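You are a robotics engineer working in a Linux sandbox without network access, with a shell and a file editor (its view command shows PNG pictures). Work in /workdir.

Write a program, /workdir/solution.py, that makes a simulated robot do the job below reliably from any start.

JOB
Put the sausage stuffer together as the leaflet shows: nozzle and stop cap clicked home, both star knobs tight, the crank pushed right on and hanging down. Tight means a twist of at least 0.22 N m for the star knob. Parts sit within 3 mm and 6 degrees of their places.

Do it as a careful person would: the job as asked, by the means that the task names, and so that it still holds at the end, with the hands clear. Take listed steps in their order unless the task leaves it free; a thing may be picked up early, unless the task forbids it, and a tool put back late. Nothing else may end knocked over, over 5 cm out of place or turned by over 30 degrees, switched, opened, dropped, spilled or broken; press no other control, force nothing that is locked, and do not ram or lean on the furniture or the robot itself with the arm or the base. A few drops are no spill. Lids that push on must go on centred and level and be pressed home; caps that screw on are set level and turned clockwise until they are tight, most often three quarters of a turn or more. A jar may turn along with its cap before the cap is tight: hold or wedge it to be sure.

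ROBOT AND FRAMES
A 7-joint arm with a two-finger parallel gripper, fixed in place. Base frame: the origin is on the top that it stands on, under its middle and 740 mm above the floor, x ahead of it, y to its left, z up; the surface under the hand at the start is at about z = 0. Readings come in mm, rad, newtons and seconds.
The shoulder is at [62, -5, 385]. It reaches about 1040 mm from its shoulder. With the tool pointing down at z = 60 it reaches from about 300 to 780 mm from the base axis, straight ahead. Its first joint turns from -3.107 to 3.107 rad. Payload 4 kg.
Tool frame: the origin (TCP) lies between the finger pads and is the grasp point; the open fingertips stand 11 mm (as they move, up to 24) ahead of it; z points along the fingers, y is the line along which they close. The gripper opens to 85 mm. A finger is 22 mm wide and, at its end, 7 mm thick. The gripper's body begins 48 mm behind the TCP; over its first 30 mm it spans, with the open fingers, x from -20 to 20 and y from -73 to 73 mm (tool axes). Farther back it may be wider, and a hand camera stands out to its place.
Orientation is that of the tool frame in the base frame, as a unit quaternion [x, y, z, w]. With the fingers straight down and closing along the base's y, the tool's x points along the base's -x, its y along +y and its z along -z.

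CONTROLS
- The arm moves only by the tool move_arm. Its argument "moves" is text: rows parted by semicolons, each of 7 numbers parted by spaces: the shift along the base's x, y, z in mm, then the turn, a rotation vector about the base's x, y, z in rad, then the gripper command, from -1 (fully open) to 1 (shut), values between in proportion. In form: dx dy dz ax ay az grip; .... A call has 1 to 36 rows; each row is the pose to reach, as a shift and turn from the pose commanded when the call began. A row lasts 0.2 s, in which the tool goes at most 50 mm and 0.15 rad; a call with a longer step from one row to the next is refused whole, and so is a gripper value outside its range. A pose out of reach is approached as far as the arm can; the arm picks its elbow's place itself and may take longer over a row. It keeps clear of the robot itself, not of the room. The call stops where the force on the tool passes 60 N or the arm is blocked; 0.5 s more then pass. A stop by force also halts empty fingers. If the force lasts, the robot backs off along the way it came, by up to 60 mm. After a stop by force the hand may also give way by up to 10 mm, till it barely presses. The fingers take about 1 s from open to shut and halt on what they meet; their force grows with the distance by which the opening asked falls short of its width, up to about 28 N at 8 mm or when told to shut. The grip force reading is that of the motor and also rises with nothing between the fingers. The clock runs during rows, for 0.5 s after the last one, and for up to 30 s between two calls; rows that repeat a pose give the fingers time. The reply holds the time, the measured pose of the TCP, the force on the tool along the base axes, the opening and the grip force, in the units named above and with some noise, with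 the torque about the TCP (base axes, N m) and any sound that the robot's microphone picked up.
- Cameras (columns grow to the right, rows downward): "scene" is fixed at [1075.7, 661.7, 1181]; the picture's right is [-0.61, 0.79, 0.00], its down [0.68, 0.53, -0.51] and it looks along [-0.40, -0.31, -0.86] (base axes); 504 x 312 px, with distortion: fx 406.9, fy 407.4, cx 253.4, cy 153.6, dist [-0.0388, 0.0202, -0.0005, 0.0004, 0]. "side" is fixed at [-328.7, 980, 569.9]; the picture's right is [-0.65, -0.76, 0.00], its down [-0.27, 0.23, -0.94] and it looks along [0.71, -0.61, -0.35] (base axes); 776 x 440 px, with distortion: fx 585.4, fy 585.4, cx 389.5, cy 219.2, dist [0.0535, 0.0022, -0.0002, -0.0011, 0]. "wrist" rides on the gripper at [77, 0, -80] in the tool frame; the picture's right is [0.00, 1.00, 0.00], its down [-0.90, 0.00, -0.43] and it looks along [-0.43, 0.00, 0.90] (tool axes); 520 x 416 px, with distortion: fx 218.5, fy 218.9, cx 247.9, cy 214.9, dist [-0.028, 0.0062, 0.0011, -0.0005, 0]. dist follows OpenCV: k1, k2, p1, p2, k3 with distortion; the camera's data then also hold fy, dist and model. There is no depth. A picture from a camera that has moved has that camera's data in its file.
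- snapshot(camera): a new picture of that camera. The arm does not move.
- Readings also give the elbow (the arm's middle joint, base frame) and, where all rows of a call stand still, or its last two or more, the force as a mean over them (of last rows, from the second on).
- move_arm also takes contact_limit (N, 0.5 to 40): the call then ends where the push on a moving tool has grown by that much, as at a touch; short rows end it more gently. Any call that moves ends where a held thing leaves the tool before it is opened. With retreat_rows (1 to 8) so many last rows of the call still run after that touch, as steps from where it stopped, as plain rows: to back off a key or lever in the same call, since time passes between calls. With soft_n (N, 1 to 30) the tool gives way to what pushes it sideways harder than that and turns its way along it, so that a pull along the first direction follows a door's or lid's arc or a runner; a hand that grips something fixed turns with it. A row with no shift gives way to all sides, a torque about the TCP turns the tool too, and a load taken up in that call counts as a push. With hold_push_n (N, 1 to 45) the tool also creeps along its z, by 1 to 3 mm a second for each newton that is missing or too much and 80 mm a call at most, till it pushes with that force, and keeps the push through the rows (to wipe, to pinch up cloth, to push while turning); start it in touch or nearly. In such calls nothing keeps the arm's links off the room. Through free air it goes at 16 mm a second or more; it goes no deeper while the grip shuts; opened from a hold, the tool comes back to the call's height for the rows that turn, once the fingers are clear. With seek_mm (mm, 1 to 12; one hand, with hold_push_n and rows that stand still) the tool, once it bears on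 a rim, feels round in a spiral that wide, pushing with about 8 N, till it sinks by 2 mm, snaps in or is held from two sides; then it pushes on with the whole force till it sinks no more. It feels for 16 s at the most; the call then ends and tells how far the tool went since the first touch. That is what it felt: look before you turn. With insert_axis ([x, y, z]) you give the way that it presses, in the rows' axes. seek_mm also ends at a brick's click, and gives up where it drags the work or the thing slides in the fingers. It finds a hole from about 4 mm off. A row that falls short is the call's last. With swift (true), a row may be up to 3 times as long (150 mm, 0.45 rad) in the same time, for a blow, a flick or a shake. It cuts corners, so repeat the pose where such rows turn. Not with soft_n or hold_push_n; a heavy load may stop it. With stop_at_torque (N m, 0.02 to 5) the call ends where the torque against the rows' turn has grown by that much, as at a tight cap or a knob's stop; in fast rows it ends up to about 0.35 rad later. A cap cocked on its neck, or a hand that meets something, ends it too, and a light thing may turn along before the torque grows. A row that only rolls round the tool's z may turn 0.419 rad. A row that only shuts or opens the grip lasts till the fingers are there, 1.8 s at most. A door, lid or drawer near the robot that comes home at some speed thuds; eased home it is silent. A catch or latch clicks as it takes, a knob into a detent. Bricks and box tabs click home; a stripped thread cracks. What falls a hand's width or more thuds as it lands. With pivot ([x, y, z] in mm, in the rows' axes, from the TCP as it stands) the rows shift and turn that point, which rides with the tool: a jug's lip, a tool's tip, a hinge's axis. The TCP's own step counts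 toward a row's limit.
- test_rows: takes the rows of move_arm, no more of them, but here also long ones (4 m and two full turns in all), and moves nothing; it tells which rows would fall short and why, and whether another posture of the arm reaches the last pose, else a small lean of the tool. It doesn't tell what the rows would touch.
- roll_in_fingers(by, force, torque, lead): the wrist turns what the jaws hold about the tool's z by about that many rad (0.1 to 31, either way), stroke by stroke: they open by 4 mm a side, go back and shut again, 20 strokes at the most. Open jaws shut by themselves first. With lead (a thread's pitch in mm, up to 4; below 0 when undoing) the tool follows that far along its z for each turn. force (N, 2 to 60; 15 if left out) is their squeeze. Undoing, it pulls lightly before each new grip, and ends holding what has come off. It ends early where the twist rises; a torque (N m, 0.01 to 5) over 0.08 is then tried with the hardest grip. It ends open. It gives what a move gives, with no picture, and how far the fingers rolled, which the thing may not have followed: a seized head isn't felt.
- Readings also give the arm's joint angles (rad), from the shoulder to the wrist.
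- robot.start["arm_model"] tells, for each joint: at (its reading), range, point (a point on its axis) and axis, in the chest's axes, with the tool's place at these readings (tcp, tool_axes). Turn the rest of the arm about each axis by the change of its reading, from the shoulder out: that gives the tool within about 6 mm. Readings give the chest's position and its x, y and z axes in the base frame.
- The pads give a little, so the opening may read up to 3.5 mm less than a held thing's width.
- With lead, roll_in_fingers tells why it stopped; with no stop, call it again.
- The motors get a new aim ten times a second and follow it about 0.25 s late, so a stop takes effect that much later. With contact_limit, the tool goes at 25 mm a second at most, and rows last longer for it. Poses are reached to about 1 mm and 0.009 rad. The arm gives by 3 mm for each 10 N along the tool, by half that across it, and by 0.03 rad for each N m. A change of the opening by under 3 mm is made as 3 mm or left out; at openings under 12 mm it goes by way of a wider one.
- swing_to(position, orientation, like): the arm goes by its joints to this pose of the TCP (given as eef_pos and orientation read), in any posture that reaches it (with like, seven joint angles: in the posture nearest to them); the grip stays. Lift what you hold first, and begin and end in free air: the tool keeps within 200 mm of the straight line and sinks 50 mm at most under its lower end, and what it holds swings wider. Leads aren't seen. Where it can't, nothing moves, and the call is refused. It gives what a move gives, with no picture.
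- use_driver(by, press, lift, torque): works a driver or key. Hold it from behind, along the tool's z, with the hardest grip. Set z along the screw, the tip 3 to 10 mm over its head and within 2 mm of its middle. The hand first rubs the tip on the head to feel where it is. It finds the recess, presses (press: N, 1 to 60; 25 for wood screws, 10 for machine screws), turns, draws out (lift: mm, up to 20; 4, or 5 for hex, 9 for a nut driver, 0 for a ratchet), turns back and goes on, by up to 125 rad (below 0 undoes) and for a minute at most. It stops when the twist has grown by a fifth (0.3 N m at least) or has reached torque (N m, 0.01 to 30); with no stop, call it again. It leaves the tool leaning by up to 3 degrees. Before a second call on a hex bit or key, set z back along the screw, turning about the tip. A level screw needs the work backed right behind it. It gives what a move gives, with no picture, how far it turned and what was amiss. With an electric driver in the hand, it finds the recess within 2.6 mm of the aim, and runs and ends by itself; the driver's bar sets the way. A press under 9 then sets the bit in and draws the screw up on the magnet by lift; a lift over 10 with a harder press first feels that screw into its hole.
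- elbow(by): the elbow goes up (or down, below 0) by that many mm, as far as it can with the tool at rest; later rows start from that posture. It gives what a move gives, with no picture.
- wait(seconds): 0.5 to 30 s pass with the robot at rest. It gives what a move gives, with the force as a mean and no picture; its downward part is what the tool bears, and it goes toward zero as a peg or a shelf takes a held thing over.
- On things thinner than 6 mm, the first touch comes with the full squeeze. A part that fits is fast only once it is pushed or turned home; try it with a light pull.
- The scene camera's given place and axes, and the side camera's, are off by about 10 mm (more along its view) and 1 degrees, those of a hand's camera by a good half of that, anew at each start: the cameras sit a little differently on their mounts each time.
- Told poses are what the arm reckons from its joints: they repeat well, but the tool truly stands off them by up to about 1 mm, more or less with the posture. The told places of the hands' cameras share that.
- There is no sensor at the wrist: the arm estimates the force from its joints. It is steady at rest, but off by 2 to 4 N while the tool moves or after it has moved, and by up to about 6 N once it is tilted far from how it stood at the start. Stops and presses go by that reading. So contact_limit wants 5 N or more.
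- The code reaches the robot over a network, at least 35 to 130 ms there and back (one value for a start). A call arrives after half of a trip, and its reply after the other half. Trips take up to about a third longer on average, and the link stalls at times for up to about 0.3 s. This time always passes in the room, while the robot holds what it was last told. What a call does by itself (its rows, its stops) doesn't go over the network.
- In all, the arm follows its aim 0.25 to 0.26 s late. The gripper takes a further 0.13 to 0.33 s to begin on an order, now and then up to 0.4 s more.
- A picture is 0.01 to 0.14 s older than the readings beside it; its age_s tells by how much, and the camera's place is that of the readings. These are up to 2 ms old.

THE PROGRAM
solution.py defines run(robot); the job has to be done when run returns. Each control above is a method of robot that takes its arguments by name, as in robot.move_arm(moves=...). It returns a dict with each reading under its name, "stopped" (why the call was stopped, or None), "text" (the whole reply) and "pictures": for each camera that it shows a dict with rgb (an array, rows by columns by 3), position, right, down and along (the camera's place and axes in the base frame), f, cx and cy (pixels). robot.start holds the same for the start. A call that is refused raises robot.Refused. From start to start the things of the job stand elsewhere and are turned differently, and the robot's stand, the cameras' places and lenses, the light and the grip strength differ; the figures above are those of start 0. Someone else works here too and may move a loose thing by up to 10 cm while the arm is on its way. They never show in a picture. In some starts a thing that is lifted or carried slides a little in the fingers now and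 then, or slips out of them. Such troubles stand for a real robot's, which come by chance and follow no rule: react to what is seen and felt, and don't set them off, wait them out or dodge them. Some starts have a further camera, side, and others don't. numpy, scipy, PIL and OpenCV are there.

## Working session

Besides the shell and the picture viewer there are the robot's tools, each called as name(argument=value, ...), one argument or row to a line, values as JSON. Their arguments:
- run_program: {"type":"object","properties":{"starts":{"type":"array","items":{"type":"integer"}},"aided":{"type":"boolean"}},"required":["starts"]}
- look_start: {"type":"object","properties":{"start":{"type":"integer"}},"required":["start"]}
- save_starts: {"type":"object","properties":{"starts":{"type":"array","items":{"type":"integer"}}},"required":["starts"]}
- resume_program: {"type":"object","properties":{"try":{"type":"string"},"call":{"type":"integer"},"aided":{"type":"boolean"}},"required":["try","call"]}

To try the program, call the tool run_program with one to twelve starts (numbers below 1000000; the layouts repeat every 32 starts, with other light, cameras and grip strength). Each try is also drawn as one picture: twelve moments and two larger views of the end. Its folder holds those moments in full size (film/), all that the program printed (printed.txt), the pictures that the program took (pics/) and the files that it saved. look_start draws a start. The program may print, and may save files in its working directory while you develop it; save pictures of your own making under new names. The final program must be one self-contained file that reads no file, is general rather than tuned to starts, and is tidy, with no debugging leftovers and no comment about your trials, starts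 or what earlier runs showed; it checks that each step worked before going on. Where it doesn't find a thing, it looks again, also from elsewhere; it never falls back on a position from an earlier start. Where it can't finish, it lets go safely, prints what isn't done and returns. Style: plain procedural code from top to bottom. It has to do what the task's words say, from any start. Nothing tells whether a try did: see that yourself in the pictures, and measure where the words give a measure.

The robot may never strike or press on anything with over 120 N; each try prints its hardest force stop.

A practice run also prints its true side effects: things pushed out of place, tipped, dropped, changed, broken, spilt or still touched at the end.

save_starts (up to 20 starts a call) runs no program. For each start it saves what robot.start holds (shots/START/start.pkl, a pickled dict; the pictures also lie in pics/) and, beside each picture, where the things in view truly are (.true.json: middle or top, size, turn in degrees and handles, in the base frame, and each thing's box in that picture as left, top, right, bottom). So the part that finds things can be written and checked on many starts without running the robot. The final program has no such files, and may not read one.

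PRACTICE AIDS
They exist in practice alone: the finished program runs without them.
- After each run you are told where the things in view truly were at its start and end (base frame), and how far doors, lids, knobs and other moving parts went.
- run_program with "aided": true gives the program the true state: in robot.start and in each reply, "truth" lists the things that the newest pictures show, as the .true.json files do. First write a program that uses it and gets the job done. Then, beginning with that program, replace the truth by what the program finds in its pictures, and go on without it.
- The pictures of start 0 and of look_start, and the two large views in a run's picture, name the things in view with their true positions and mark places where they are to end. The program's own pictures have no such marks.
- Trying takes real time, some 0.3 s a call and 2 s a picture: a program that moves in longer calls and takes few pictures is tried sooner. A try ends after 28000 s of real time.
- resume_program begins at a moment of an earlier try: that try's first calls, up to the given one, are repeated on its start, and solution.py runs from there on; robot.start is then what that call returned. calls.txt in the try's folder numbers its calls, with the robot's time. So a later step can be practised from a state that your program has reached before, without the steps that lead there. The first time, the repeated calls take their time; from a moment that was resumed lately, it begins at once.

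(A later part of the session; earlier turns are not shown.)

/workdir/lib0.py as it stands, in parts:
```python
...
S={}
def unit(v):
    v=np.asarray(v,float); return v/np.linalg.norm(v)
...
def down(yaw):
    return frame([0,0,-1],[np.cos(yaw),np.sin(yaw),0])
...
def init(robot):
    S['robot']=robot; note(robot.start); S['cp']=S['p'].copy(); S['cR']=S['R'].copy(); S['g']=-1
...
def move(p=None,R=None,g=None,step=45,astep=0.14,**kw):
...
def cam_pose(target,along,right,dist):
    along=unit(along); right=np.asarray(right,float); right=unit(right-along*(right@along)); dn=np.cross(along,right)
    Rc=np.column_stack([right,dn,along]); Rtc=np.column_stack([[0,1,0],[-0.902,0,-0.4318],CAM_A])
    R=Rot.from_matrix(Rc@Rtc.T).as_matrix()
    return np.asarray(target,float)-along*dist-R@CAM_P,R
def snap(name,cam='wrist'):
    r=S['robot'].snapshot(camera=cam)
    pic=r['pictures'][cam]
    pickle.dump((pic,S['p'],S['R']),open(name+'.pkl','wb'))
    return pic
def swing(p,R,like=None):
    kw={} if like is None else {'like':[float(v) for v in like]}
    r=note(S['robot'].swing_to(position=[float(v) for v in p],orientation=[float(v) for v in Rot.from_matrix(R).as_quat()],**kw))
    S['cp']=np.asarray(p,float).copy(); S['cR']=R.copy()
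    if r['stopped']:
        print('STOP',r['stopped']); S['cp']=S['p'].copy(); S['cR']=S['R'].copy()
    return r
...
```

run_program(
  starts=[2],
  aided=true,
)

```text
start 2: the program ran to its end; ended at 32 s after 40 calls; force stops 0; side effects: none; picture: runs/004_start2/film.png
truly, at the start (base frame, mm): locking pin middle [164.0, -205.0, 8.0], turned 16.0 degrees; stuffer barrel middle [323.0, -51.0, 50.0], turned 137.0 degrees; stuffer piston middle [609.0, -282.0, 89.0], turned 124.0 degrees; gearbox bridge middle [731.0, -51.0, 22.0], turned -6.0 degrees; stuffer crank middle [874.0, 50.0, 29.0], turned 118.0 degrees; stuffer nozzle middle [758.0, -293.0, 26.0], turned 99.0 degrees; star knob middle [711.0, -170.0, 15.0], turned -4.0 degrees; star knob middle [776.0, -173.0, 15.0], turned 52.0 degrees; round stop cap middle [236.0, -292.0, 14.0], turned 29.0 degrees; leaflet middle [566.0, 163.0, 133.0], turned -5.0 degrees
truly, at the end (base frame, mm): locking pin middle [164.0, -205.0, 8.0], turned 16.0 degrees; stuffer barrel middle [323.0, -51.0, 50.0], turned 137.0 degrees; stuffer piston middle [609.0, -282.0, 89.0], turned 124.0 degrees; gearbox bridge middle [731.0, -51.0, 22.0], turned -6.0 degrees; stuffer crank middle [874.0, 50.0, 29.0], turned 118.0 degrees; stuffer nozzle middle [758.0, -293.0, 26.0], turned 99.0 degrees; star knob middle [711.0, -170.0, 15.0], turned -4.0 degrees; star knob middle [776.0, -173.0, 15.0], turned 52.0 degrees; round stop cap middle [236.0, -292.0, 14.0], turned 29.0 degrees; leaflet middle [566.0, 163.0, 133.0], turned -5.0 degrees; nozzle rest middle [755.0, -293.0, 13.0], turned 9.0 degrees
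would fall short: row 1 (row 1: joint 6, 7 at its end (1 is at the shoulder); short by 75.0 mm and 0.559 rad; another posture of the arm reaches the last pose)
time_s: 14.2
eef_pos: [554.7, 33.8, 255.9]
orientation: [-0.659, 0.717, 0.153, 0.167]
wrist_force: [0.8, -0.6, -0.9]
wrist_torque: [0.12, 0.0, 0.18]
gripper_width: 85.1
gripper_force: 0.0
joint angles: [0.049, 0.642, 0.414, 1.62, -0.764, 1.166, -0.953]
elbow: [314.0, 7.0, 719.9]
chest position: [-0.1, -0.0, 384.9]
chest axes: [[1.0, 0.0, 0.0], [0.0, 1.0, 0.0], [0.0, 0.0, 1.0]]
[425.72224887 165.93782209 254.86281079] [424.9 166.2 255. ] [0.34, 0.382, 0.335, 2.091, -0.84, 0.822, -1.059]
[518.36835579 157.83233801 254.86281079] [518.5 157.3 254.2] [0.284, 0.553, 0.349, 1.785, -0.803, 0.972, -1.126]
[612.01065742 149.63969819 254.86281079] [612.2 149.4 254.7] [0.241, 0.733, 0.382, 1.435, -0.798, 1.143, -1.213]
[704.65676434 141.53421412 254.86281079] [704.  141.4 254.5] [0.164, 0.939, 0.38, 1.0, -0.791, 1.326, -1.353]
[422.75465793 132.01810243 188.03732147] [422.4 131.7 188.5] [0.18, 0.531, 0.265, 2.171, -1.018, 0.716, -0.735]
[515.40076485 123.91261835 188.03732147] [515.4 123.9 188.2] [0.18, 0.667, 0.309, 1.855, -0.906, 0.873, -0.906]
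[609.04306647 115.71997853 188.03732147] [608.8 115.6 188. ] [0.154, 0.82, 0.335, 1.508, -0.848, 1.033, -1.054]
[701.6891734  107.61449446 188.03732147] [701.5 107.3 187.5] [0.105, 1.011, 0.351, 1.07, -0.812, 1.23, -1.227]
[419.98490639 100.35969741 125.66686478] [419.1  99.8 125.9] [0.007, 0.696, 0.157, 2.199, -1.176, 0.613, -0.44]
[512.63101331  92.25421333 125.66686478] [512.   92.4 125.6] [0.073, 0.796, 0.26, 1.883, -1.004, 0.791, -0.703]
[606.27331493  84.06157351 125.66686478] [606.4  83.9 125.4] [0.08, 0.927, 0.311, 1.529, -0.906, 0.963, -0.909]
[698.91942185  75.95608944 125.66686478] [699.   75.6 125.1] [0.052, 1.098, 0.342, 1.101, -0.85, 1.159, -1.112]
```

```bash
cd /workdir; ls runs/004_start2; python3 - <<'E'
import pickle,cv2,numpy as np,glob
d='runs/004_start2/'
def L(n,s=2):
    p=pickle.load(open(glob.glob(d+'**/'+n+'.pkl',recursive=True)[0],'rb'))[0]
    return cv2.resize(p['rgb'][::-1,::-1,::-1],None,fx=s,fy=s,interpolation=cv2.INTER_CUBIC)
cv2.imwrite('v/leaf.png',L('leaf',3))
for j in (75,0,-70):
    a=[L('leaf_%d_%d'%(i,j),2) for i in (-140,-47,47,140)]
    cv2.imwrite('v/leaf_%d.png'%j,np.vstack([np.hstack(a[:2]),np.hstack(a[2:])]))
E
```

```text
calls.txt
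film
film.png
leaf.pkl
leaf_-140_-70.pkl
leaf_-140_0.pkl
leaf_-140_75.pkl
leaf_-47_-70.pkl
leaf_-47_0.pkl
leaf_-47_75.pkl
leaf_140_-70.pkl
leaf_140_0.pkl
leaf_140_75.pkl
leaf_47_-70.pkl
leaf_47_0.pkl
leaf_47_75.pkl
pics
printed.txt
solution.py
```

View /workdir/v/leaf.png

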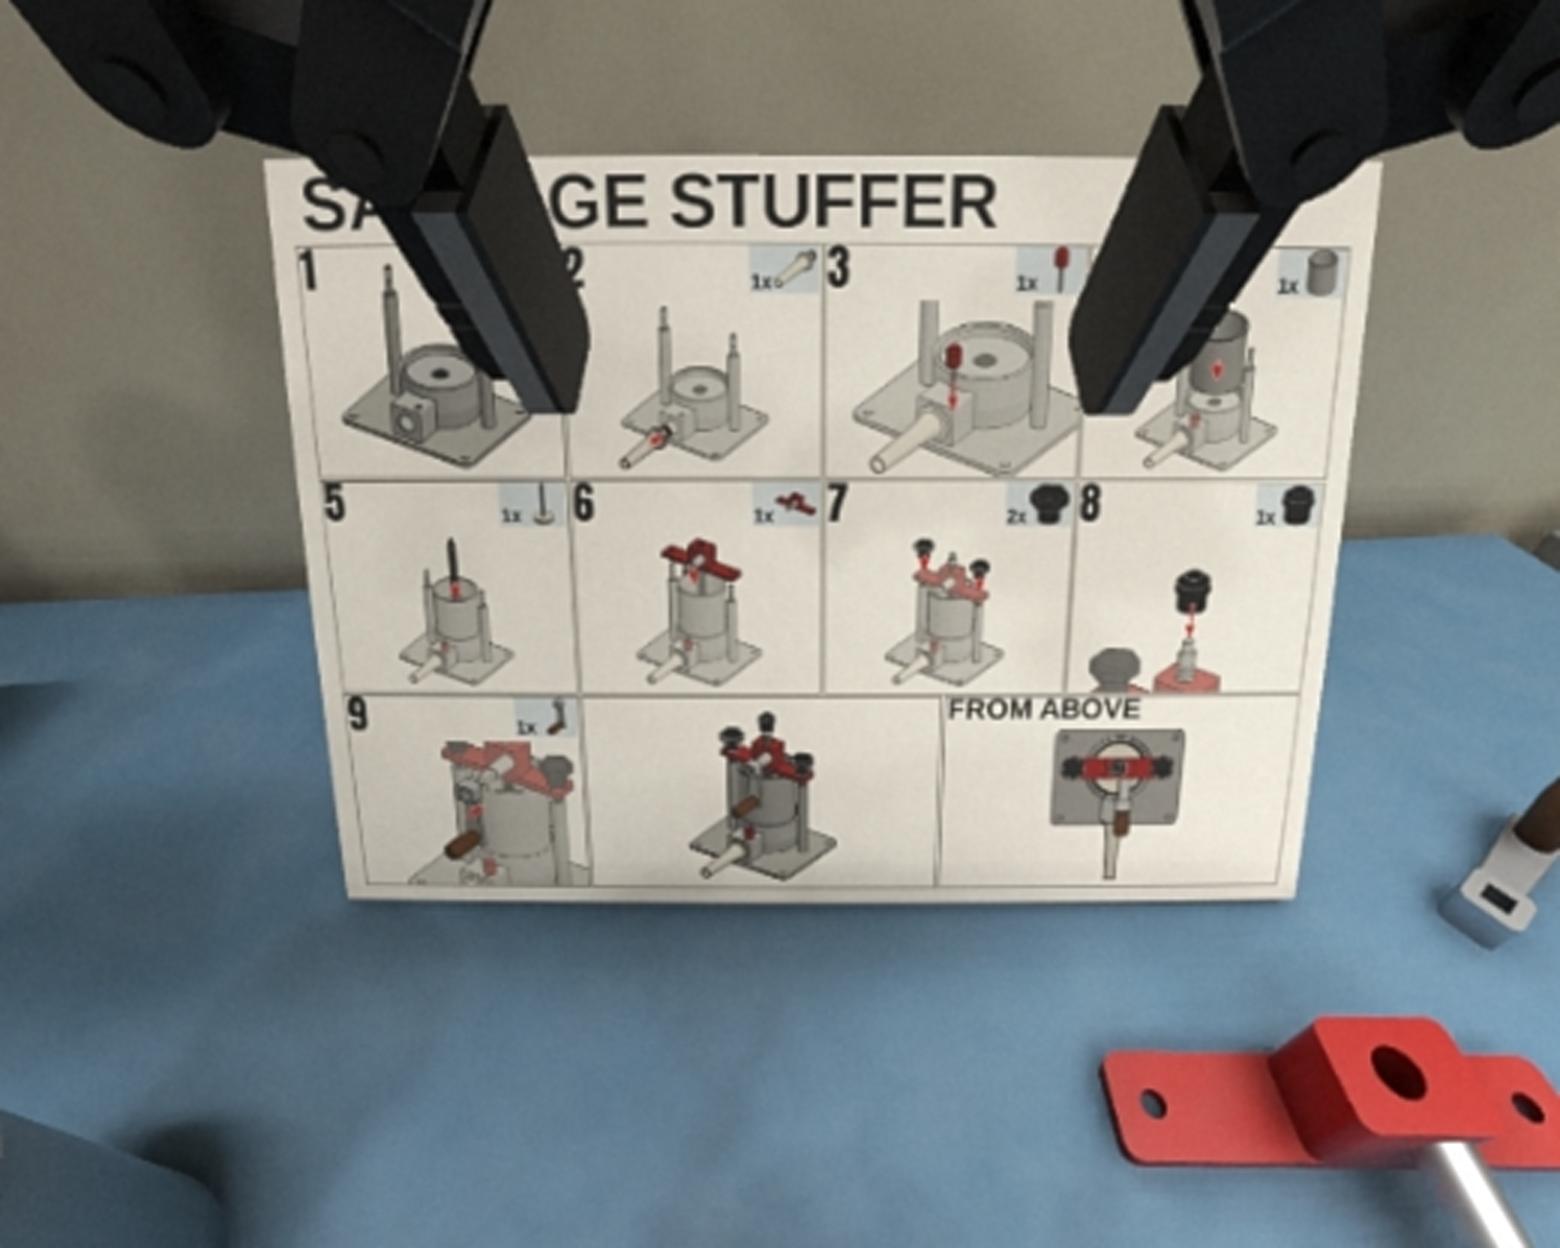

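View /workdir/v/leaf_75.png

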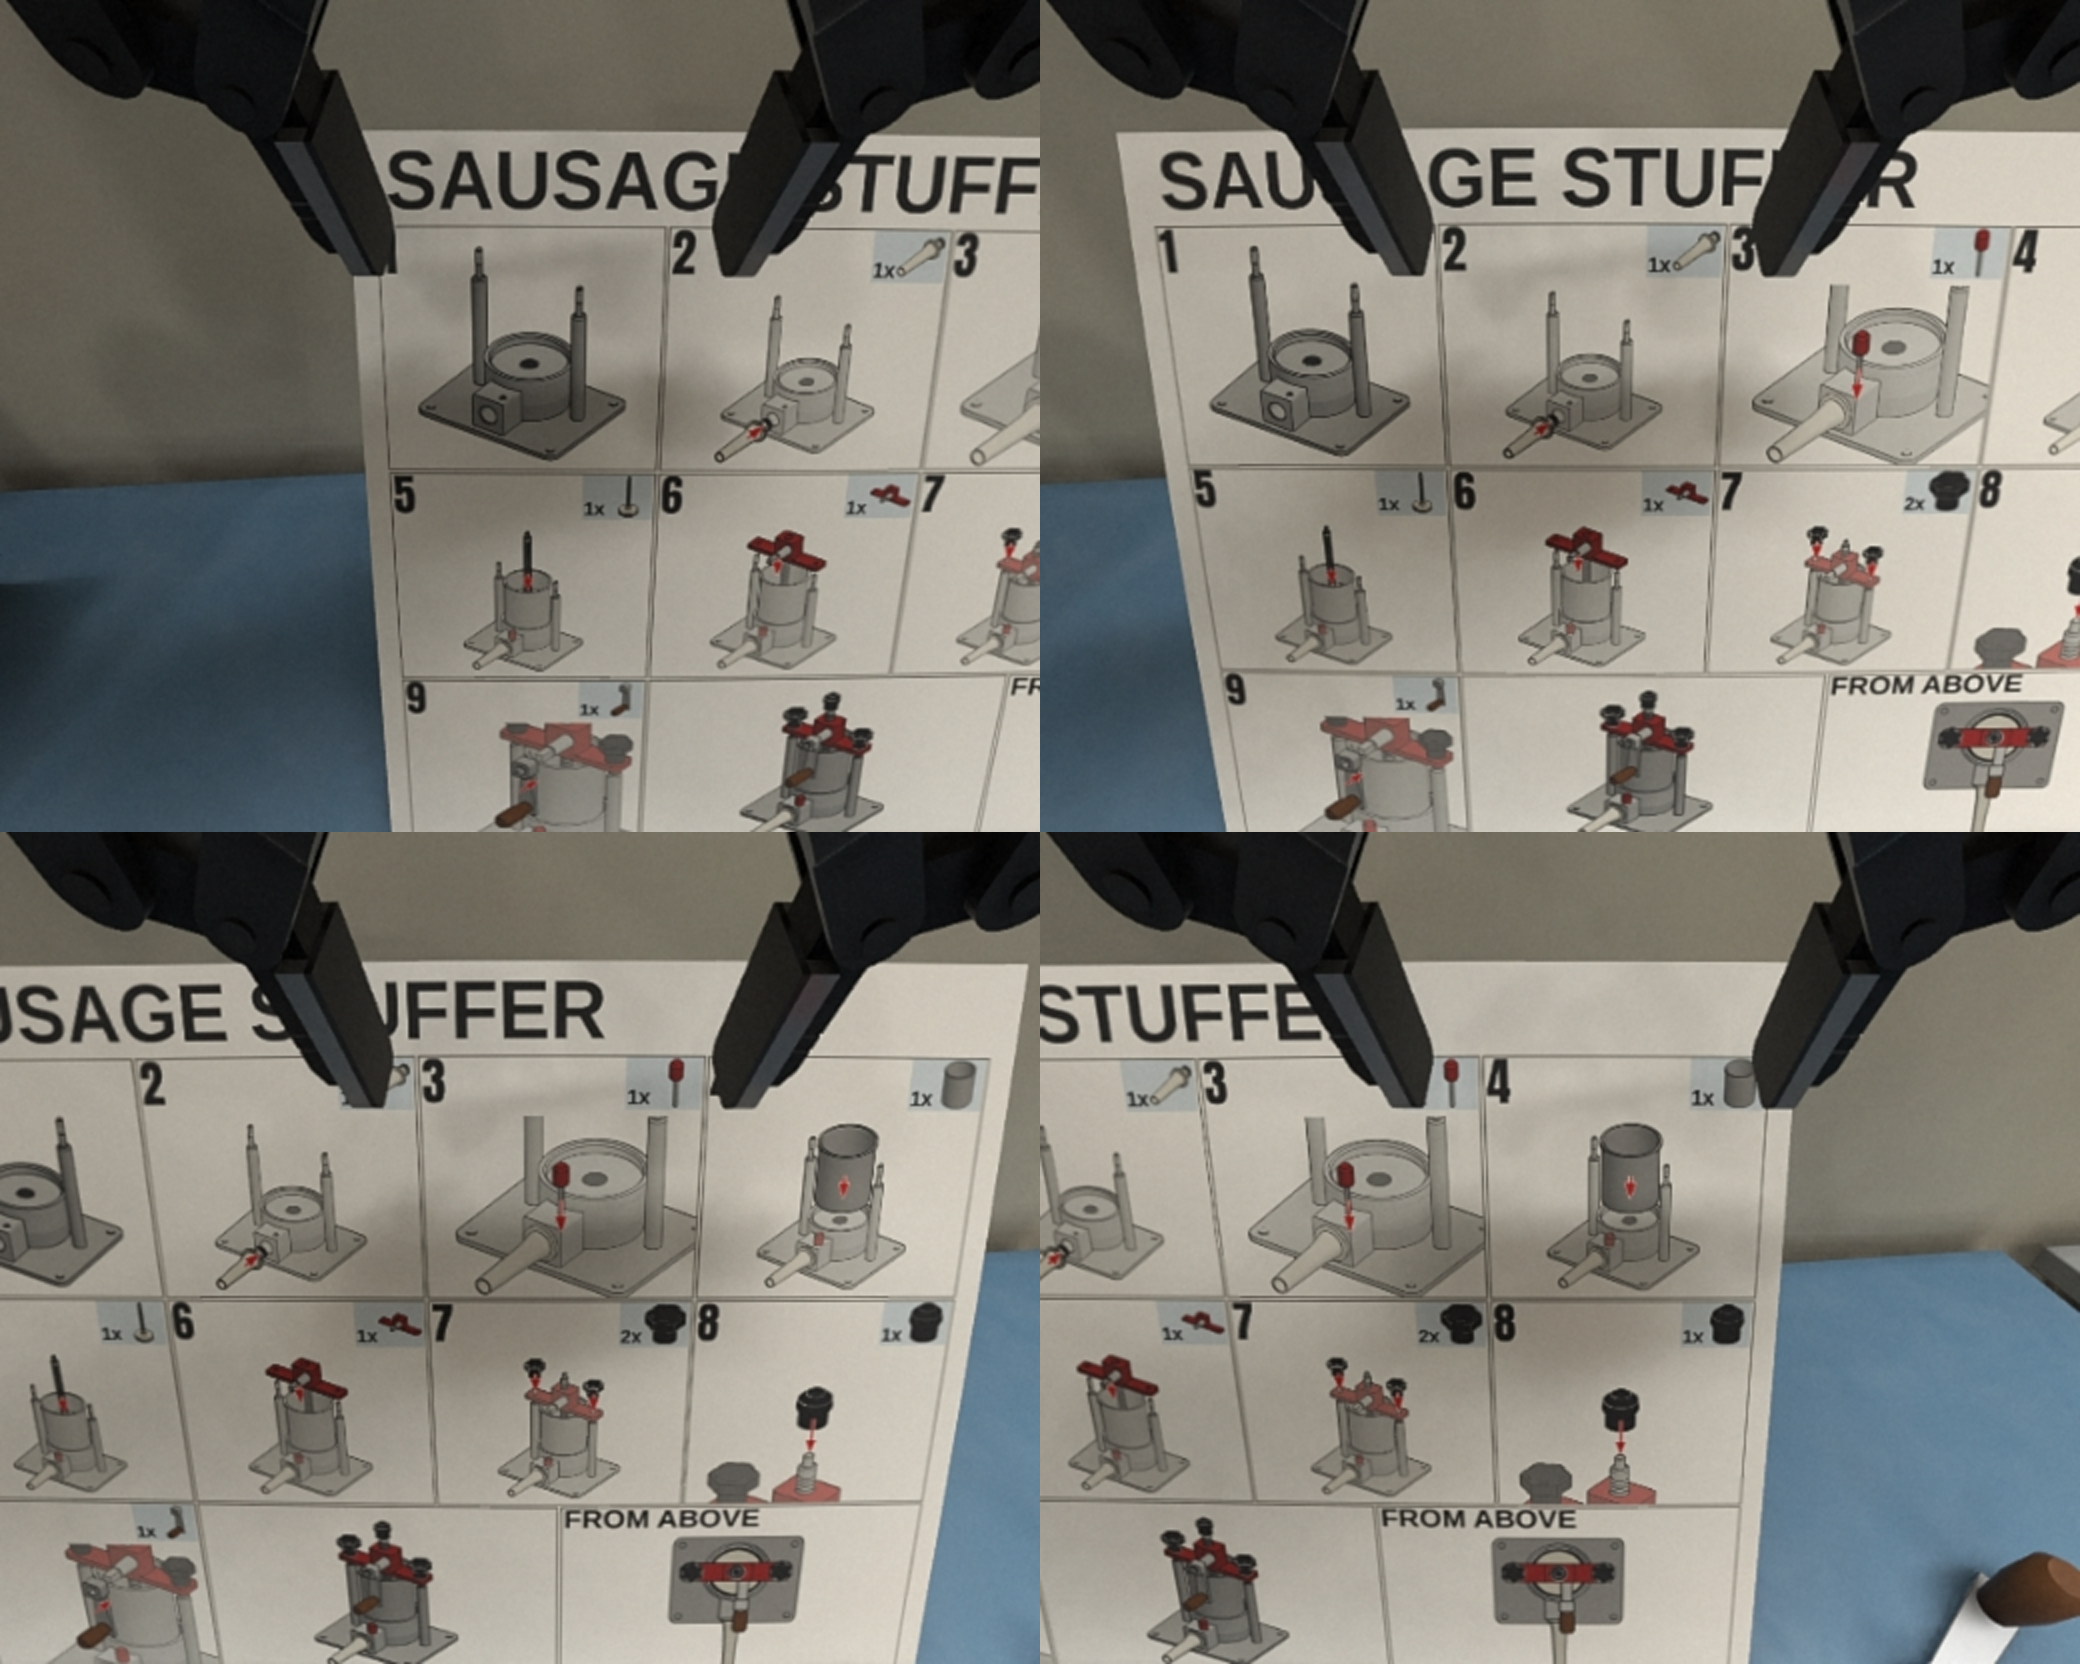

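View /workdir/runs/004_start2/film.png

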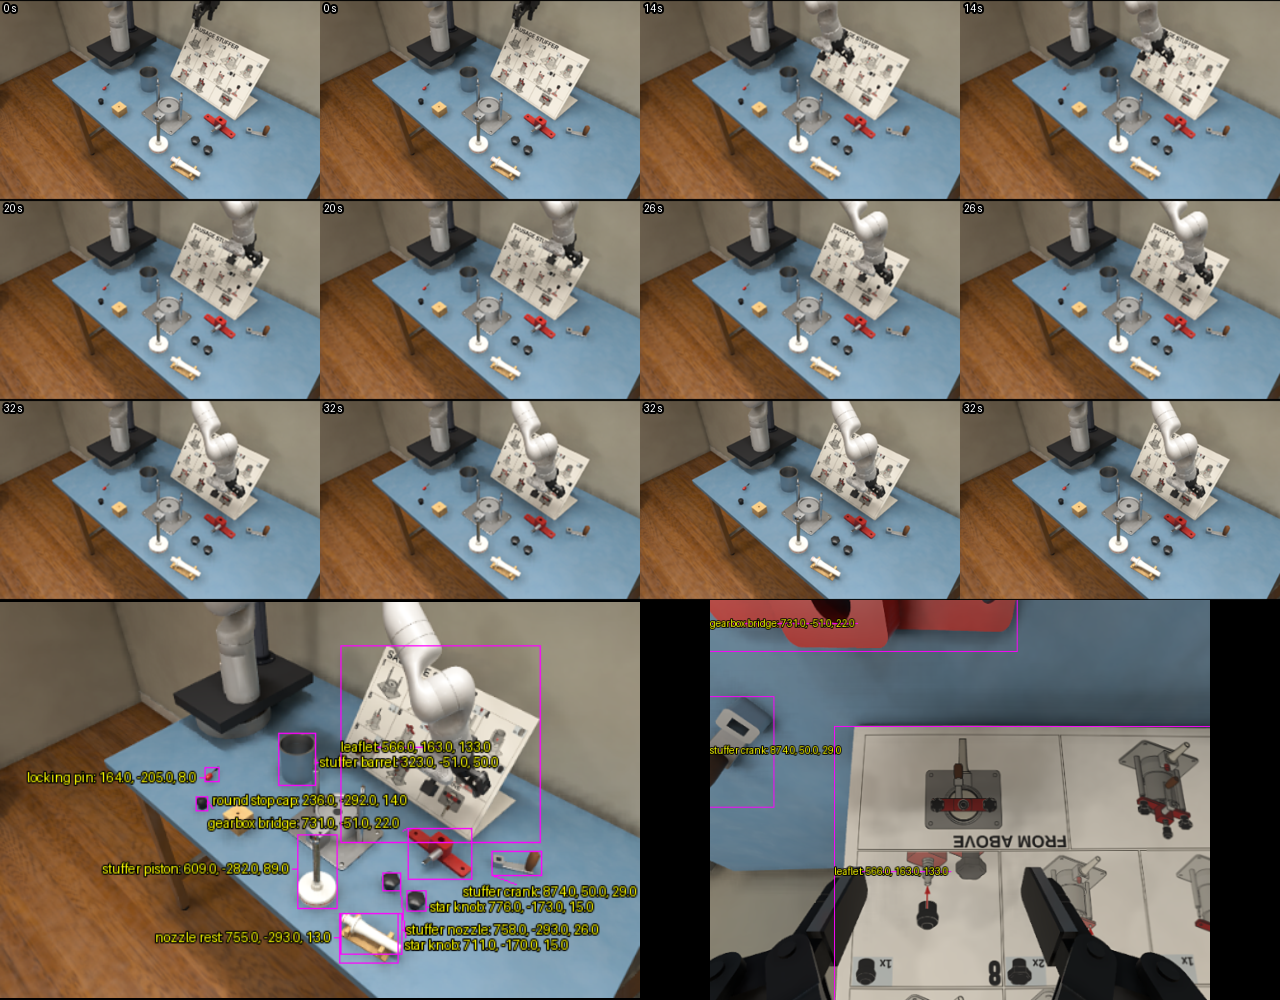

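```bash
cd /workdir; head -c 3000 runs/004_start2/printed.txt | head -3; ls runs/004_start2/pics | head -20; python3 -c "
import cv2
print(cv2.imread('runs/004_start2/film/05_14s.png') is None)
import glob
print([ (f,cv2.imread(f).shape) for f in glob.glob('runs/004_start2/film/*')][:3])
"
python3 - <<'E'
import json,pickle
for s in range(16):
    d=pickle.load(open(f'shots/{s}/start.pkl','rb'))
    T={}
    for c in ['scene','wrist','side']:
        try: j=json.load(open(f'shots/{s}/pics/000_{c}.true.json'))
        except: continue
        for t in j['things']: T[(t['name'],tuple(t['centre']))]=t
    print(s,[int(v) for v in d['eef_pos']],'side' in d['pictures'],' '.join('%s(%d,%d|%d)'%(k[0].split()[-1],k[1][0],k[1][1],T[k]['yaw']) for k in sorted(T)))
E
```

```text
would fall short: row 1 (row 1: joint 6, 7 at its end (1 is at the shoulder); short by 75.0 mm and 0.559 rad; another posture of the arm reaches the last pose)
time_s: 14.2
eef_pos: [554.7, 33.8, 255.9]
000_scene.json
000_scene.png
000_side.json
000_side.png
000_wrist.json
000_wrist.png
005_wrist.json
005_wrist.png
008_wrist.json
008_wrist.png
011_wrist.json
011_wrist.png
014_wrist.json
014_wrist.png
018_wrist.json
018_wrist.png
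021_wrist.json
021_wrist.png
024_wrist.json
024_wrist.png
True
[('runs/004_start2/film/04_20s.png', (400, 640, 3)), ('runs/004_start2/film/06_26s.png', (400, 640, 3)), ('runs/004_start2/film/10_32s.png', (400, 640, 3))]
0 [462, 285, 390] True bridge(378,113|-2) pin(836,199|61) rest(373,379|-167) block(700,370|180) cap(808,268|-2) knob(341,214|-101) knob(354,287|116) barrel(616,103|-4) crank(233,163|116) nozzle(369,378|-76) piston(707,231|49)
1 [480, 58, 329] True bridge(651,-134|-102) leaflet(379,81|0) pin(435,-335|-93) cap(388,-403|169) knob(550,-398|126) knob(643,-367|-87) barrel(307,-145|120) crank(783,-167|-166) nozzle(797,-306|70) piston(145,-368|35)
2 [479, 143, 348] True bridge(731,-51|-6) leaflet(566,163|-5) pin(164,-205|16) cap(236,-292|29) knob(711,-170|-4) knob(776,-173|52) barrel(323,-51|137) crank(874,50|118) nozzle(758,-293|99) piston(609,-282|124)
3 [533, -102, 319] True bridge(566,-117|-17) leaflet(548,89|8) pin(205,-220|35) rest(657,-305|8) cap(317,-293|-147) knob(596,-226|136) knob(788,-133|17) barrel(118,-359|24) crank(797,-317|-170) nozzle(660,-305|98) piston(371,-120|-140)
4 [553, -95, 350] True bridge(636,382|35) pin(315,-71|-145) block(474,-49|45) cap(392,27|-71) knob(624,209|-143) knob(712,295|-75) barrel(484,316|-138) crank(759,481|39) nozzle(730,159|142) piston(340,-196|88)
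5 [523, 147, 406] True bridge(507,352|134) leaflet(442,-143|-179) pin(592,148|-59) block(650,320|180) cap(717,320|-85) knob(258,126|-14) knob(341,127|99) barrel(613,48|-76) crank(39,265|150) nozzle(292,327|-68) piston(872,262|20)
6 [541, -55, 359] True bridge(784,-28|114) leaflet(374,141|0) pin(399,-62|-43) cap(162,-287|22) knob(563,-145|31) knob(608,-235|-94) barrel(234,-91|-86) crank(846,-199|-61) nozzle(710,-348|67) piston(252,-219|109)
7 [130, -440, 378] True bridge(536,-103|66) pin(36,-322|-173) block(200,-370|0) cap(315,-456|-161) knob(526,-308|-116) knob(722,-293|-150) barrel(342,-116|-171) crank(790,-123|-47) nozzle(541,-415|77) piston(213,-235|-90)
8 [323, -272, 361] True bridge(852,-79|148) pin(598,-342|37) block(350,-370|0) cap(344,-291|170) knob(665,-189|11) knob(674,-331|157) barrel(470,-378|-142) crank(867,-286|130) nozzle(680,-421|83) piston(239,-247|173)
9 [479, -214, 368] True bridge(549,-72|6) leaflet(433,126|-4) pin(513,-343|115) rest(669,-350|11) block(350,-320|0) cap(210,-258|-106) knob(753,-60|180) knob(873,-192|168) barrel(310,-182|-27) crank(896,-254|84) nozzle(672,-350|102) piston(87,-240|0)
10 [431, -159, 423] True bridge(850,70|-162) leaflet(421,113|-7) pin(554,-325|131) block(350,-320|0) cap(256,-336|158) knob(653,-278|30) knob(729,-207|129) barrel(325,-160|84) crank(802,-131|-23) nozzle(795,-357|90) piston(112,-260|-47)
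11 [404, -217, 407] True bridge(207,-73|140) leaflet(405,-485|135) pin(789,-307|-37) cap(583,-95|-36) knob(313,-50|32) knob(369,-103|104) barrel(545,-374|-117) crank(317,186|129) nozzle(458,27|-169) piston(687,-305|131)
12 [61, -455, 379] True bridge(665,-154|177) pin(490,-390|-81) block(250,-370|0) cap(181,-427|-36) knob(471,-334|-107) knob(629,-328|71) barrel(253,-170|140) crank(813,-264|-44) nozzle(704,-409|88) piston(126,-243|-1)
13 [524, -141, 341] True bridge(694,-132|59) leaflet(428,93|3) pin(197,-248|-114) block(350,-370|0) cap(489,-378|156) knob(638,-336|74) knob(855,-240|77) barrel(225,-351|-62) crank(915,-90|-96) nozzle(796,-389|75) piston(426,-110|5)
14 [487, -39, 324] True bridge(591,-125|80) leaflet(394,104|0) pin(438,-427|159) cap(165,-431|93) knob(559,-336|-38) knob(593,-264|36) barrel(275,-235|-150) crank(775,-204|173) nozzle(674,-413|99) piston(352,-396|121)
15 [465, -279, 357] True bridge(663,-97|-180) leaflet(428,83|-2) pin(256,-383|-97) block(350,-370|0) cap(464,-353|5) knob(678,-229|32) knob(816,-254|21) barrel(148,-307|58) crank(833,-91|1) nozzle(820,-342|77) piston(293,-234|-46)[ WARN:0@0.015] global loadsave.cpp:275 findDecoder imread_('runs/004_start2/film/05_14s.png'): can't open/read file: check file path/integrity
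```

```bash
cd /workdir
cat > kin0.py <<'E'
def skew(a): return np.array([[0,-a[2],a[1]],[a[2],0,-a[0]],[-a[1],a[0],0.]])
def load_arm(start):
    m=start['arm_model']; C=np.array(start['chest axes'],float).T; c=np.array(start['chest position'],float)
    S['arm']=dict(at=np.array(m['at']),lim=np.array(m['range']),pt=np.array(m['point'])@C.T+c,ax=np.array([unit(C@a) for a in m['axis']]),
        tcp=C@m['tcp']+c,R=Rot.from_matrix(C@np.array(m['tool_axes']).T).as_matrix())
def fk(q):
    A=S['arm']; q=np.atleast_2d(q); n=len(q); R=np.tile(np.eye(3),(n,1,1)); t=np.zeros((n,3)); P=[];Z=[]
    for i in range(7):
        P.append(R@A['pt'][i]+t); Z.append(R@A['ax'][i])
        K=skew(A['ax'][i]); d=(q[:,i]-A['at'][i])[:,None,None]
        R=R@(np.eye(3)+np.sin(d)*K+(1-np.cos(d))*(K@K)); t=P[-1]-R@A['pt'][i]
    return R@A['tcp']+t,R@A['R'],np.stack(P,1),np.stack(Z,1)
def ik(p,R,q3=0.):
    p=np.atleast_2d(p); R=R.reshape(-1,3,3); n=len(p); A=S['arm']
    w=p-310*R[:,:,2]-A['pt'][0]
    q=np.tile([0,.6,q3,1.5,0,1.,0],(n,1)); q[:,0]=np.arctan2(w[:,1],w[:,0])
    R0=fk(q)[1]; d=np.einsum('nji,njk->nik',R0,R); q[:,6]=-np.arctan2(d[:,1,0]-d[:,0,1],d[:,0,0]+d[:,1,1])
    free=[0,1,3,4,5,6]
    for it in range(40):
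        t,Rt,P,Z=fk(q)
        e=np.c_[(p-t)/300,Rot.from_matrix(R@Rt.transpose(0,2,1)).as_rotvec()]
        J=np.concatenate([np.cross(Z,t[:,None]-P)/300,Z],2)[:,free]
        dq=np.einsum('nij,nj->ni',J,np.linalg.solve(J.transpose(0,2,1)@J+1e-3*np.eye(6),e[...,None])[...,0])
        q[:,free]+=dq/np.maximum(1,np.abs(dq).max(1)/.4)[:,None]
        q[:,3]=np.maximum(q[:,3],.1)
    q[:,[0,4,6]]=(q[:,[0,4,6]]+np.pi)%(2*np.pi)-np.pi
    ok=(np.abs(e).max(1)<3e-3)&np.all((q>A['lim'][:,0]+.03)&(q<A['lim'][:,1]-.03),1)
    return q,ok
def goq(p,R):
    q,ok=ik(p,R)
    if not ok[0]: print('no ik',np.round(p),q.round(2)); return False
    t0=S['r']['time_s']
    try: swing(p,R,q[0])
    except S['robot'].Refused as e: print('refused',e); return False
    print('swing %.1fs'%(S['r']['time_s']-t0),q[0].round(2),np.round(S['r']['joint angles'],2),(S['p']-p).round(1))
    return True
E
python3 - <<'E'
exec(open('lib0.py').read()+open('kin0.py').read())
for s in (2,3,7):
    d=pickle.load(open(f'shots/{s}/start.pkl','rb'))
    load_arm(d)
    print(fk(np.zeros(7))[2].round(1).tolist(),fk(np.zeros(7))[3].round(3).tolist(),fk(np.zeros(7))[0].round(1),fk(np.zeros(7))[1].round(3).tolist())
d=pickle.load(open(f'shots/2/start.pkl','rb'));load_arm(d)
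print(fk([0.052, 1.098, 0.342, 1.101, -0.85, 1.159, -1.112])[0],[699,75.6,125.1])
print(fk([0.007, 0.696, 0.157, 2.199, -1.176, 0.613, -0.44])[0],[419.1,99.8,125.9])
for x in (250,300,500,780,790,800):
  for yaw in (0,1.5,3.14):
    q,ok=ik(np.array([x,0,15.]),down(yaw)); print(x,yaw,q.round(2),ok)
# base location in the saved starts is found by eye later
E
```

```text
[[[59.9, -0.0, 256.6], [59.9, -5.4, 384.9], [59.9, -11.8, 595.3], [60.0, -5.4, 805.7], [60.0, 0.9, 1014.1], [60.0, 1.1, 1120.0], [60.0, 1.3, 1287.4]]] [[[0.0, 0.0, 1.0], [0.0, 1.0, 0.0], [-0.0, 0.0, -1.0], [0.0, 1.0, 0.0], [-0.0, 0.0, -1.0], [0.001, 1.0, 0.0], [-0.0, 0.0, -1.0]]] [[6.0000e+01 1.2000e+00 1.4295e+03]] [[[-1.0, -0.001, 0.0], [0.001, -1.0, -0.0], [0.0, -0.0, 1.0]]]
[[[59.9, -0.0, 256.5], [59.9, -5.4, 384.8], [59.9, -11.7, 595.3], [59.9, -5.4, 805.6], [59.9, 1.0, 1014.1], [59.9, 1.2, 1120.0], [60.0, 1.3, 1287.4]]] [[[0.0, 0.0, 1.0], [0.0, 1.0, 0.0], [-0.0, -0.0, -1.0], [0.0, 1.0, -0.0], [-0.0, -0.0, -1.0], [0.0, 1.0, -0.0], [-0.0, -0.0, -1.0]]] [[6.0000e+01 1.3000e+00 1.4295e+03]] [[[-1.0, -0.0, 0.0], [0.0, -1.0, 0.0], [0.0, 0.0, 1.0]]]
[[[60.0, -0.2, 256.7], [60.0, -5.6, 385.0], [60.0, -12.0, 595.4], [60.0, -5.6, 805.8], [60.0, 0.7, 1014.2], [60.0, 0.9, 1120.2], [60.1, 1.1, 1287.6]]] [[[0.0, 0.0, 1.0], [0.0, 1.0, 0.0], [-0.0, 0.0, -1.0], [0.0, 1.0, 0.0], [-0.0, 0.0, -1.0], [0.0, 1.0, 0.0], [-0.0, 0.0, -1.0]]] [[6.0100e+01 1.1000e+00 1.4297e+03]] [[[-1.0, -0.0, 0.0], [0.0, -1.0, -0.0], [0.0, -0.0, 1.0]]]
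[[698.17495834  74.7411465  124.65592942]] [699, 75.6, 125.1]
[[418.77270875 100.11968694 126.34256577]] [419.1, 99.8, 125.9]
250 0 [[-0.01  1.09  0.    2.67 -0.   -0.62  0.01]] [False]
250 1.5 [[-0.01  1.09  0.    2.67 -0.   -0.62  1.51]] [False]
250 3.14 [[-0.01  1.09  0.    2.67 -0.   -0.62 -3.14]] [False]
300 0 [[-0.    0.98  0.    2.52 -0.   -0.36  0.01]] [False]
300 1.5 [[-0.01  0.98  0.    2.52 -0.   -0.36  1.51]] [False]
300 3.14 [[-0.01  0.98  0.    2.52 -0.   -0.36 -3.14]] [False]
500 0 [[-0.    0.97  0.    1.87  0.    0.3   0.  ]] [ True]
500 1.5 [[-0.    0.97  0.    1.87  0.    0.3   1.5 ]] [ True]
500 3.14 [[-0.    0.97  0.    1.87  0.    0.3  -3.14]] [False]
780 0 [[-0.    1.5   0.    0.37 -0.    1.27  0.  ]] [ True]
780 1.5 [[-0.    1.49  0.    0.37 -0.    1.27  1.5 ]] [ True]
780 3.14 [[-0.    1.5   0.    0.37 -0.    1.27 -3.14]] [False]
790 0 [[-0.    1.58  0.    0.17 -0.    1.39  0.  ]] [ True]
790 1.5 [[-0.    1.58  0.    0.17 -0.    1.39  1.5 ]] [ True]
790 3.14 [[-0.    1.58  0.    0.17 -0.    1.39 -3.14]] [False]
800 0 [[-0.    1.69  0.    0.1  -0.    1.56  0.  ]] [False]
800 1.5 [[-0.    1.69  0.    0.1  -0.    1.56  1.5 ]] [False]
800 3.14 [[-0.    1.69  0.    0.1  -0.    1.56 -3.14]] [False]
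```

```bash
cd /workdir; cat > cam0.py <<'E'
def cam_of(pic):
    return np.array(pic['position'],float),Rot.from_matrix(np.column_stack([pic['right'],pic['down'],pic['along']])).as_matrix()
def Kof(pic): return np.array([[pic['f'],0,pic['cx']],[0,pic['fy'],pic['cy']],[0,0,1.]])
def rays(pic,uv,R=None):
    x=cv2.undistortPoints(np.asarray(uv,float).reshape(-1,1,2),Kof(pic),np.array(pic['dist'],float)).reshape(-1,2)
    return np.c_[x,np.ones(len(x))]@(cam_of(pic)[1] if R is None else R).T
def on_plane(pic,uv,z):
    c=cam_of(pic)[0]; d=rays(pic,uv); return c+d*((z-c[2])/d[:,2])[:,None]
E
python3 - <<'E'
exec(open('lib0.py').read()+open('kin0.py').read()+open('cam0.py').read())
px={0:(257,149),1:(733,151),2:(1274,164),3:(1777,165),4:(226,464),5:(729,484),6:(1238,455),7:(1772,462),8:(246,778),9:(783,787),10:(1273,790),11:(1773,782),12:(270,1084),13:(749,1096),14:(1302,1087),15:(1779,1091)}
for s,(u,v) in px.items():
    d=pickle.load(open(f'shots/{s}/start.pkl','rb'))
    print(s,on_plane(d['pictures']['scene'],[[u%504,v%312]],55).round(), d['pictures']['wrist']['f'],d['pictures']['wrist']['dist'],d['pictures']['wrist']['rgb'].shape)
E
```

```text
0 [[525. 251.  55.]] 218.5 [-0.028   0.0062  0.0011 -0.0005  0.    ] (416, 520, 3)
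1 [[ 468. -208.   55.]] 218.5 [-0.028   0.0062  0.0011 -0.0005  0.    ] (416, 520, 3)
2 [[ 518. -108.   55.]] 218.5 [-0.028   0.0062  0.0011 -0.0005  0.    ] (416, 520, 3)
3 [[ 467. -242.   55.]] 218.5 [-0.028   0.0062  0.0011 -0.0005  0.    ] (416, 520, 3)
4 [[488. 186.  55.]] 218.5 [-0.028   0.0062  0.0011 -0.0005  0.    ] (416, 520, 3)
5 [[478. 180.  55.]] 218.5 [-0.028   0.0062  0.0011 -0.0005  0.    ] (416, 520, 3)
6 [[ 412. -214.   55.]] 218.5 [-0.028   0.0062  0.0011 -0.0005  0.    ] (416, 520, 3)
7 [[ 337. -182.   55.]] 218.5 [-0.028   0.0062  0.0011 -0.0005  0.    ] (416, 520, 3)
8 [[ 496. -218.   55.]] 218.5 [-0.028   0.0062  0.0011 -0.0005  0.    ] (416, 520, 3)
9 [[ 547. -175.   55.]] 218.5 [-0.028   0.0062  0.0011 -0.0005  0.    ] (416, 520, 3)
10 [[ 539. -178.   55.]] 218.5 [-0.028   0.0062  0.0011 -0.0005  0.    ] (416, 520, 3)
11 [[ 517. -203.   55.]] 218.5 [-0.028   0.0062  0.0011 -0.0005  0.    ] (416, 520, 3)
12 [[ 408. -230.   55.]] 218.5 [-0.028   0.0062  0.0011 -0.0005  0.    ] (416, 520, 3)
13 [[ 522. -235.   55.]] 218.5 [-0.028   0.0062  0.0011 -0.0005  0.    ] (416, 520, 3)
14 [[ 434. -210.   55.]] 218.5 [-0.028   0.0062  0.0011 -0.0005  0.    ] (416, 520, 3)
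15 [[ 504. -248.   55.]] 218.5 [-0.028   0.0062  0.0011 -0.0005  0.    ] (416, 520, 3)
```

```bash
cd /workdir; cat > ex.py <<'E'
SPH=np.array([[0,48,0,16],[0,-48,0,16],[0,52,-28,22],[0,-52,-28,22],[0,50,-60,28],[0,-50,-60,28],[0,0,-90,48],[77,0,-90,38],[0,0,-140,50],[0,0,-190,75],[0,0,-250,55],[0,0,-310,60]],float)
def clear(p,R,obs):
    c=SPH[:,:3]@R.T+p; m=(c[:,2]-SPH[:,3]).min()
    for x,y,r,h in obs:
        d=np.hypot(np.maximum(np.hypot(c[:,0]-x,c[:,1]-y)-r,0),np.maximum(c[:,2]-h,0))-SPH[:,3]
        m=min(m,d.min())
    return m
def run(robot):
    init(robot); load_arm(robot.start)
    obs=[(352,-396,10,180),(352,-396,42,30),(434,-210,65,75),(369,-210,28,205),(499,-210,28,205),(275,-235,48,100),(591,-125,85,45),(775,-204,45,58),(674,-413,60,48),(250,-370,36,40),(559,-336,20,30),(593,-264,20,30),(165,-431,14,28),(0,0,190,110)]
    obs+=[(x,30,25,100) for x in range(190,610,40)]+[(x,100,60,270) for x in range(190,610,40)]
    T={'base':([434,-210,70],260),'outlet':([434,-275,35],160),'bridge':([591,-125,22],150),'crank':([775,-204,25],140),'nozzle':([674,-413,26],160),'knob':([559,-336,15],135),'cap':([165,-431,14],135),'pin':([438,-427,8],135),'piston':([352,-396,90],200),'barrel':([275,-235,70],170),'block':([250,-370,30],150)}
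    move(S['cp']+[0,-120,30])
    for name,(c,dist) in T.items():
        c=np.array(c,float); k=0
        for el,azs in ((88,(0,)),(50,(0,90,180,270)),(22,(45,135,225,315))):
            for az0 in azs:
                best=None
                for daz in (0,15,-15,30,-30):
                  for ex in (0,30,60):
                    az=np.radians(az0+daz); e=np.radians(el)
                    al=np.array([np.cos(az)*np.cos(e),np.sin(az)*np.cos(e),-np.sin(e)])
                    right=np.array([-np.sin(az),np.cos(az),0])
                    p,R=cam_pose(c,al,right,dist+ex); p=p+R@np.array([-0.902,0,-0.4318])*(dist*0.15)
                    if clear(p,R,obs)>12 and clear(p+[0,0,80],R,obs)>12:
                        q,ok=ik(np.array([p,np.r_[p[:2],max(p[2],330)]]),np.array([R,R]))
                        if ok.all() and q[0,5]>0.15 and abs(q[0,4]-q[1,4])<1.2 and abs(q[0,6]-q[1,6])<1.5 and abs(q[0,6])<2.8 and abs(q[0,4])<2.5: best=(p,R); break
                  if best: break
                if not best: print('skip',name,el,az0); continue
                p,R=best
                if goq(np.r_[p[:2],max(p[2],330)],R):
                    move(p); robot.wait(seconds=0.5); snap('%s_%d'%(name,k)); k+=1
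                    print(name,k-1,el,az0,(S['p']-p).round(1),np.round(S['r']['joint angles'],2))
                    move(np.r_[p[:2],max(p[2],330)])
E
cat lib0.py kin0.py cam0.py ex.py > solution.py
```

```text
(no output)
```

run_program(
  starts=[14],
  aided=true,
)

```text
start 14: the program ran to its end; ended at 722 s after 321 calls; force stops 0; side effects: none; picture: runs/005_start14/film.png
truly, at the start (base frame, mm): locking pin middle [438.0, -427.0, 8.0], turned 159.0 degrees; stuffer barrel middle [275.0, -235.0, 50.0], turned -150.0 degrees; stuffer piston middle [352.0, -396.0, 89.0], turned 121.0 degrees; gearbox bridge middle [591.0, -125.0, 22.0], turned 80.0 degrees; stuffer crank middle [775.0, -204.0, 29.0], turned 173.0 degrees; stuffer nozzle middle [674.0, -413.0, 26.0], turned 99.0 degrees; star knob middle [559.0, -336.0, 15.0], turned -38.0 degrees; star knob middle [593.0, -264.0, 15.0], turned 36.0 degrees; round stop cap middle [165.0, -431.0, 14.0], turned 93.0 degrees; leaflet middle [394.0, 104.0, 133.0], turned 0.0 degrees
truly, at the end (base frame, mm): locking pin middle [438.0, -427.0, 8.0], turned 159.0 degrees; stuffer barrel middle [275.0, -235.0, 50.0], turned -150.0 degrees; stuffer piston middle [352.0, -396.0, 89.0], turned 121.0 degrees; gearbox bridge middle [591.0, -125.0, 22.0], turned 80.0 degrees; stuffer crank middle [775.0, -204.0, 29.0], turned 173.0 degrees; stuffer nozzle middle [674.0, -413.0, 26.0], turned 99.0 degrees; star knob middle [559.0, -336.0, 15.0], turned -38.0 degrees; star knob middle [593.0, -264.0, 15.0], turned 36.0 degrees; round stop cap middle [165.0, -431.0, 14.0], turned 93.0 degrees; pin block middle [250.0, -370.0, 20.0], turned 0.0 degrees
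 0.25  1.36 -2.5 ] [ 0.2 -0.2  0.1]
barrel 0 88 0 [ 0.4  0.2 -0.4] [-0.41  0.61  0.06  1.88  0.28  0.99 -2.61]
swing 2.5s [-1.03  0.03  0.    2.13 -0.28  0.87 -1.94] [-0.87  0.03  0.16  2.14 -0.29  0.86 -1.93] [-0.4  0.7 -0.6]
barrel 1 50 0 [-0.2  0.7 -0. ] [-1.12  0.47 -0.12  2.4  -0.85  0.21 -1.29]
swing 4.8s [-0.99  0.29  0.    1.81 -0.14  1.26 -0.52] [-0.98  0.28  0.01  1.82 -0.14  1.25 -0.52] [ 0.5 -0.2 -0.4]
barrel 2 50 90 [-0.4  0.2 -0.7] [-1.01  0.55 -0.03  2.01 -0.17  0.8  -0.45]
swing 4.0s [-0.63  0.31  0.    1.78  0.15  1.26  0.57] [-0.62  0.31  0.    1.78  0.15  1.25  0.57] [-0.2  0.4 -0.3]
barrel 3 50 180 [ 0.4  0.3 -0.4] [-0.61  0.51  0.02  1.96  0.18  0.87  0.5 ]
swing 5.7s [-0.61 -0.08  0.    2.24  0.23  0.8   2.3 ] [-0.67 -0.08 -0.06  2.24  0.22  0.8   2.3 ] [ 0.1  0.1 -0.1]
barrel 4 50 270 [ 0.1  0.  -0.4] [-0.49  0.24  0.13  2.5   0.56  0.24  1.92]
swing 9.2s [-1.47  0.43  0.    1.87 -0.56  1.4  -0.63] [-1.45  0.43  0.04  1.87 -0.57  1.41 -0.61] [ 0.2 -0.1 -0.1]
barrel 5 22 45 [-0.3 -0.8  0.7] [-1.47  0.81  0.    1.99 -0.68  0.99 -0.32]
swing 2.9s [-0.81  0.87  0.    1.02  0.02  1.99  0.03] [-0.82  0.87 -0.02  1.02  0.03  2.    0.01] [ 0.2 -0.2  0. ]
barrel 6 22 135 [ 0.1 -0.6  0.4] [-0.81  1.07 -0.01  1.14  0.02  1.68  0.01]
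skip barrel 22 225
skip barrel 22 315
skip block 88 0
swing 6.1s [-1.24  0.29  0.    1.81 -0.29  0.98 -1.75] [-1.19  0.29  0.06  1.81 -0.3   0.99 -1.74] [0.5 0.1 0.6]
block 0 50 0 [-0.1 -0.9  0.3] [-1.33  0.75 -0.12  2.04 -0.5   0.32 -1.42]
swing 4.7s [-1.16  0.46  0.    1.55 -0.1   1.37 -0.38] [-1.14  0.46  0.03  1.55 -0.11  1.37 -0.36] [-0.3 -0.6 -0.1]
block 1 50 90 [ 0.4 -0.7 -0.4] [-1.16  0.83  0.    1.77 -0.15  0.78 -0.29]
swing 4.8s [-0.88  0.41  0.    1.63  0.24  1.22  1.04] [-0.88  0.41  0.    1.62  0.24  1.22  1.04] [ 0.4 -0.2 -0.2]
block 2 50 180 [-0.2 -0.3 -0.3] [-0.85  0.7   0.04  1.84  0.3   0.73  0.91]
swing 4.9s [-0.99  0.19  0.    1.94  0.19  0.8   2.45] [-1.02  0.19 -0.04  1.95  0.21  0.8   2.43] [ 0.6  0.3 -0.5]
block 3 50 270 [ 0.7  0.2 -0.5] [-0.87  0.64  0.17  2.2   0.4   0.1   2.17]
swing 9.8s [-1.52  0.67  0.    1.43 -0.52  1.59 -0.7 ] [-1.5   0.67  0.03  1.43 -0.54  1.6  -0.68] [ 0.2 -0.5 -0.5]
block 4 22 45 [ 0.1  0.5 -0.7] [-1.51  1.05  0.01  1.53 -0.59  1.18 -0.43]
skip block 22 135
skip block 22 225
swing 3.5s [-1.61  0.14  0.    2.32 -1.21  0.69 -1.07] [-1.53  0.14  0.08  2.33 -1.23  0.7  -1.05] [ 0.4  0.3 -0.6]
block 5 22 315 [-0.3  0.1  1. ] [-1.45  0.95  0.21  2.48 -2.18  1.03  0.18]
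```

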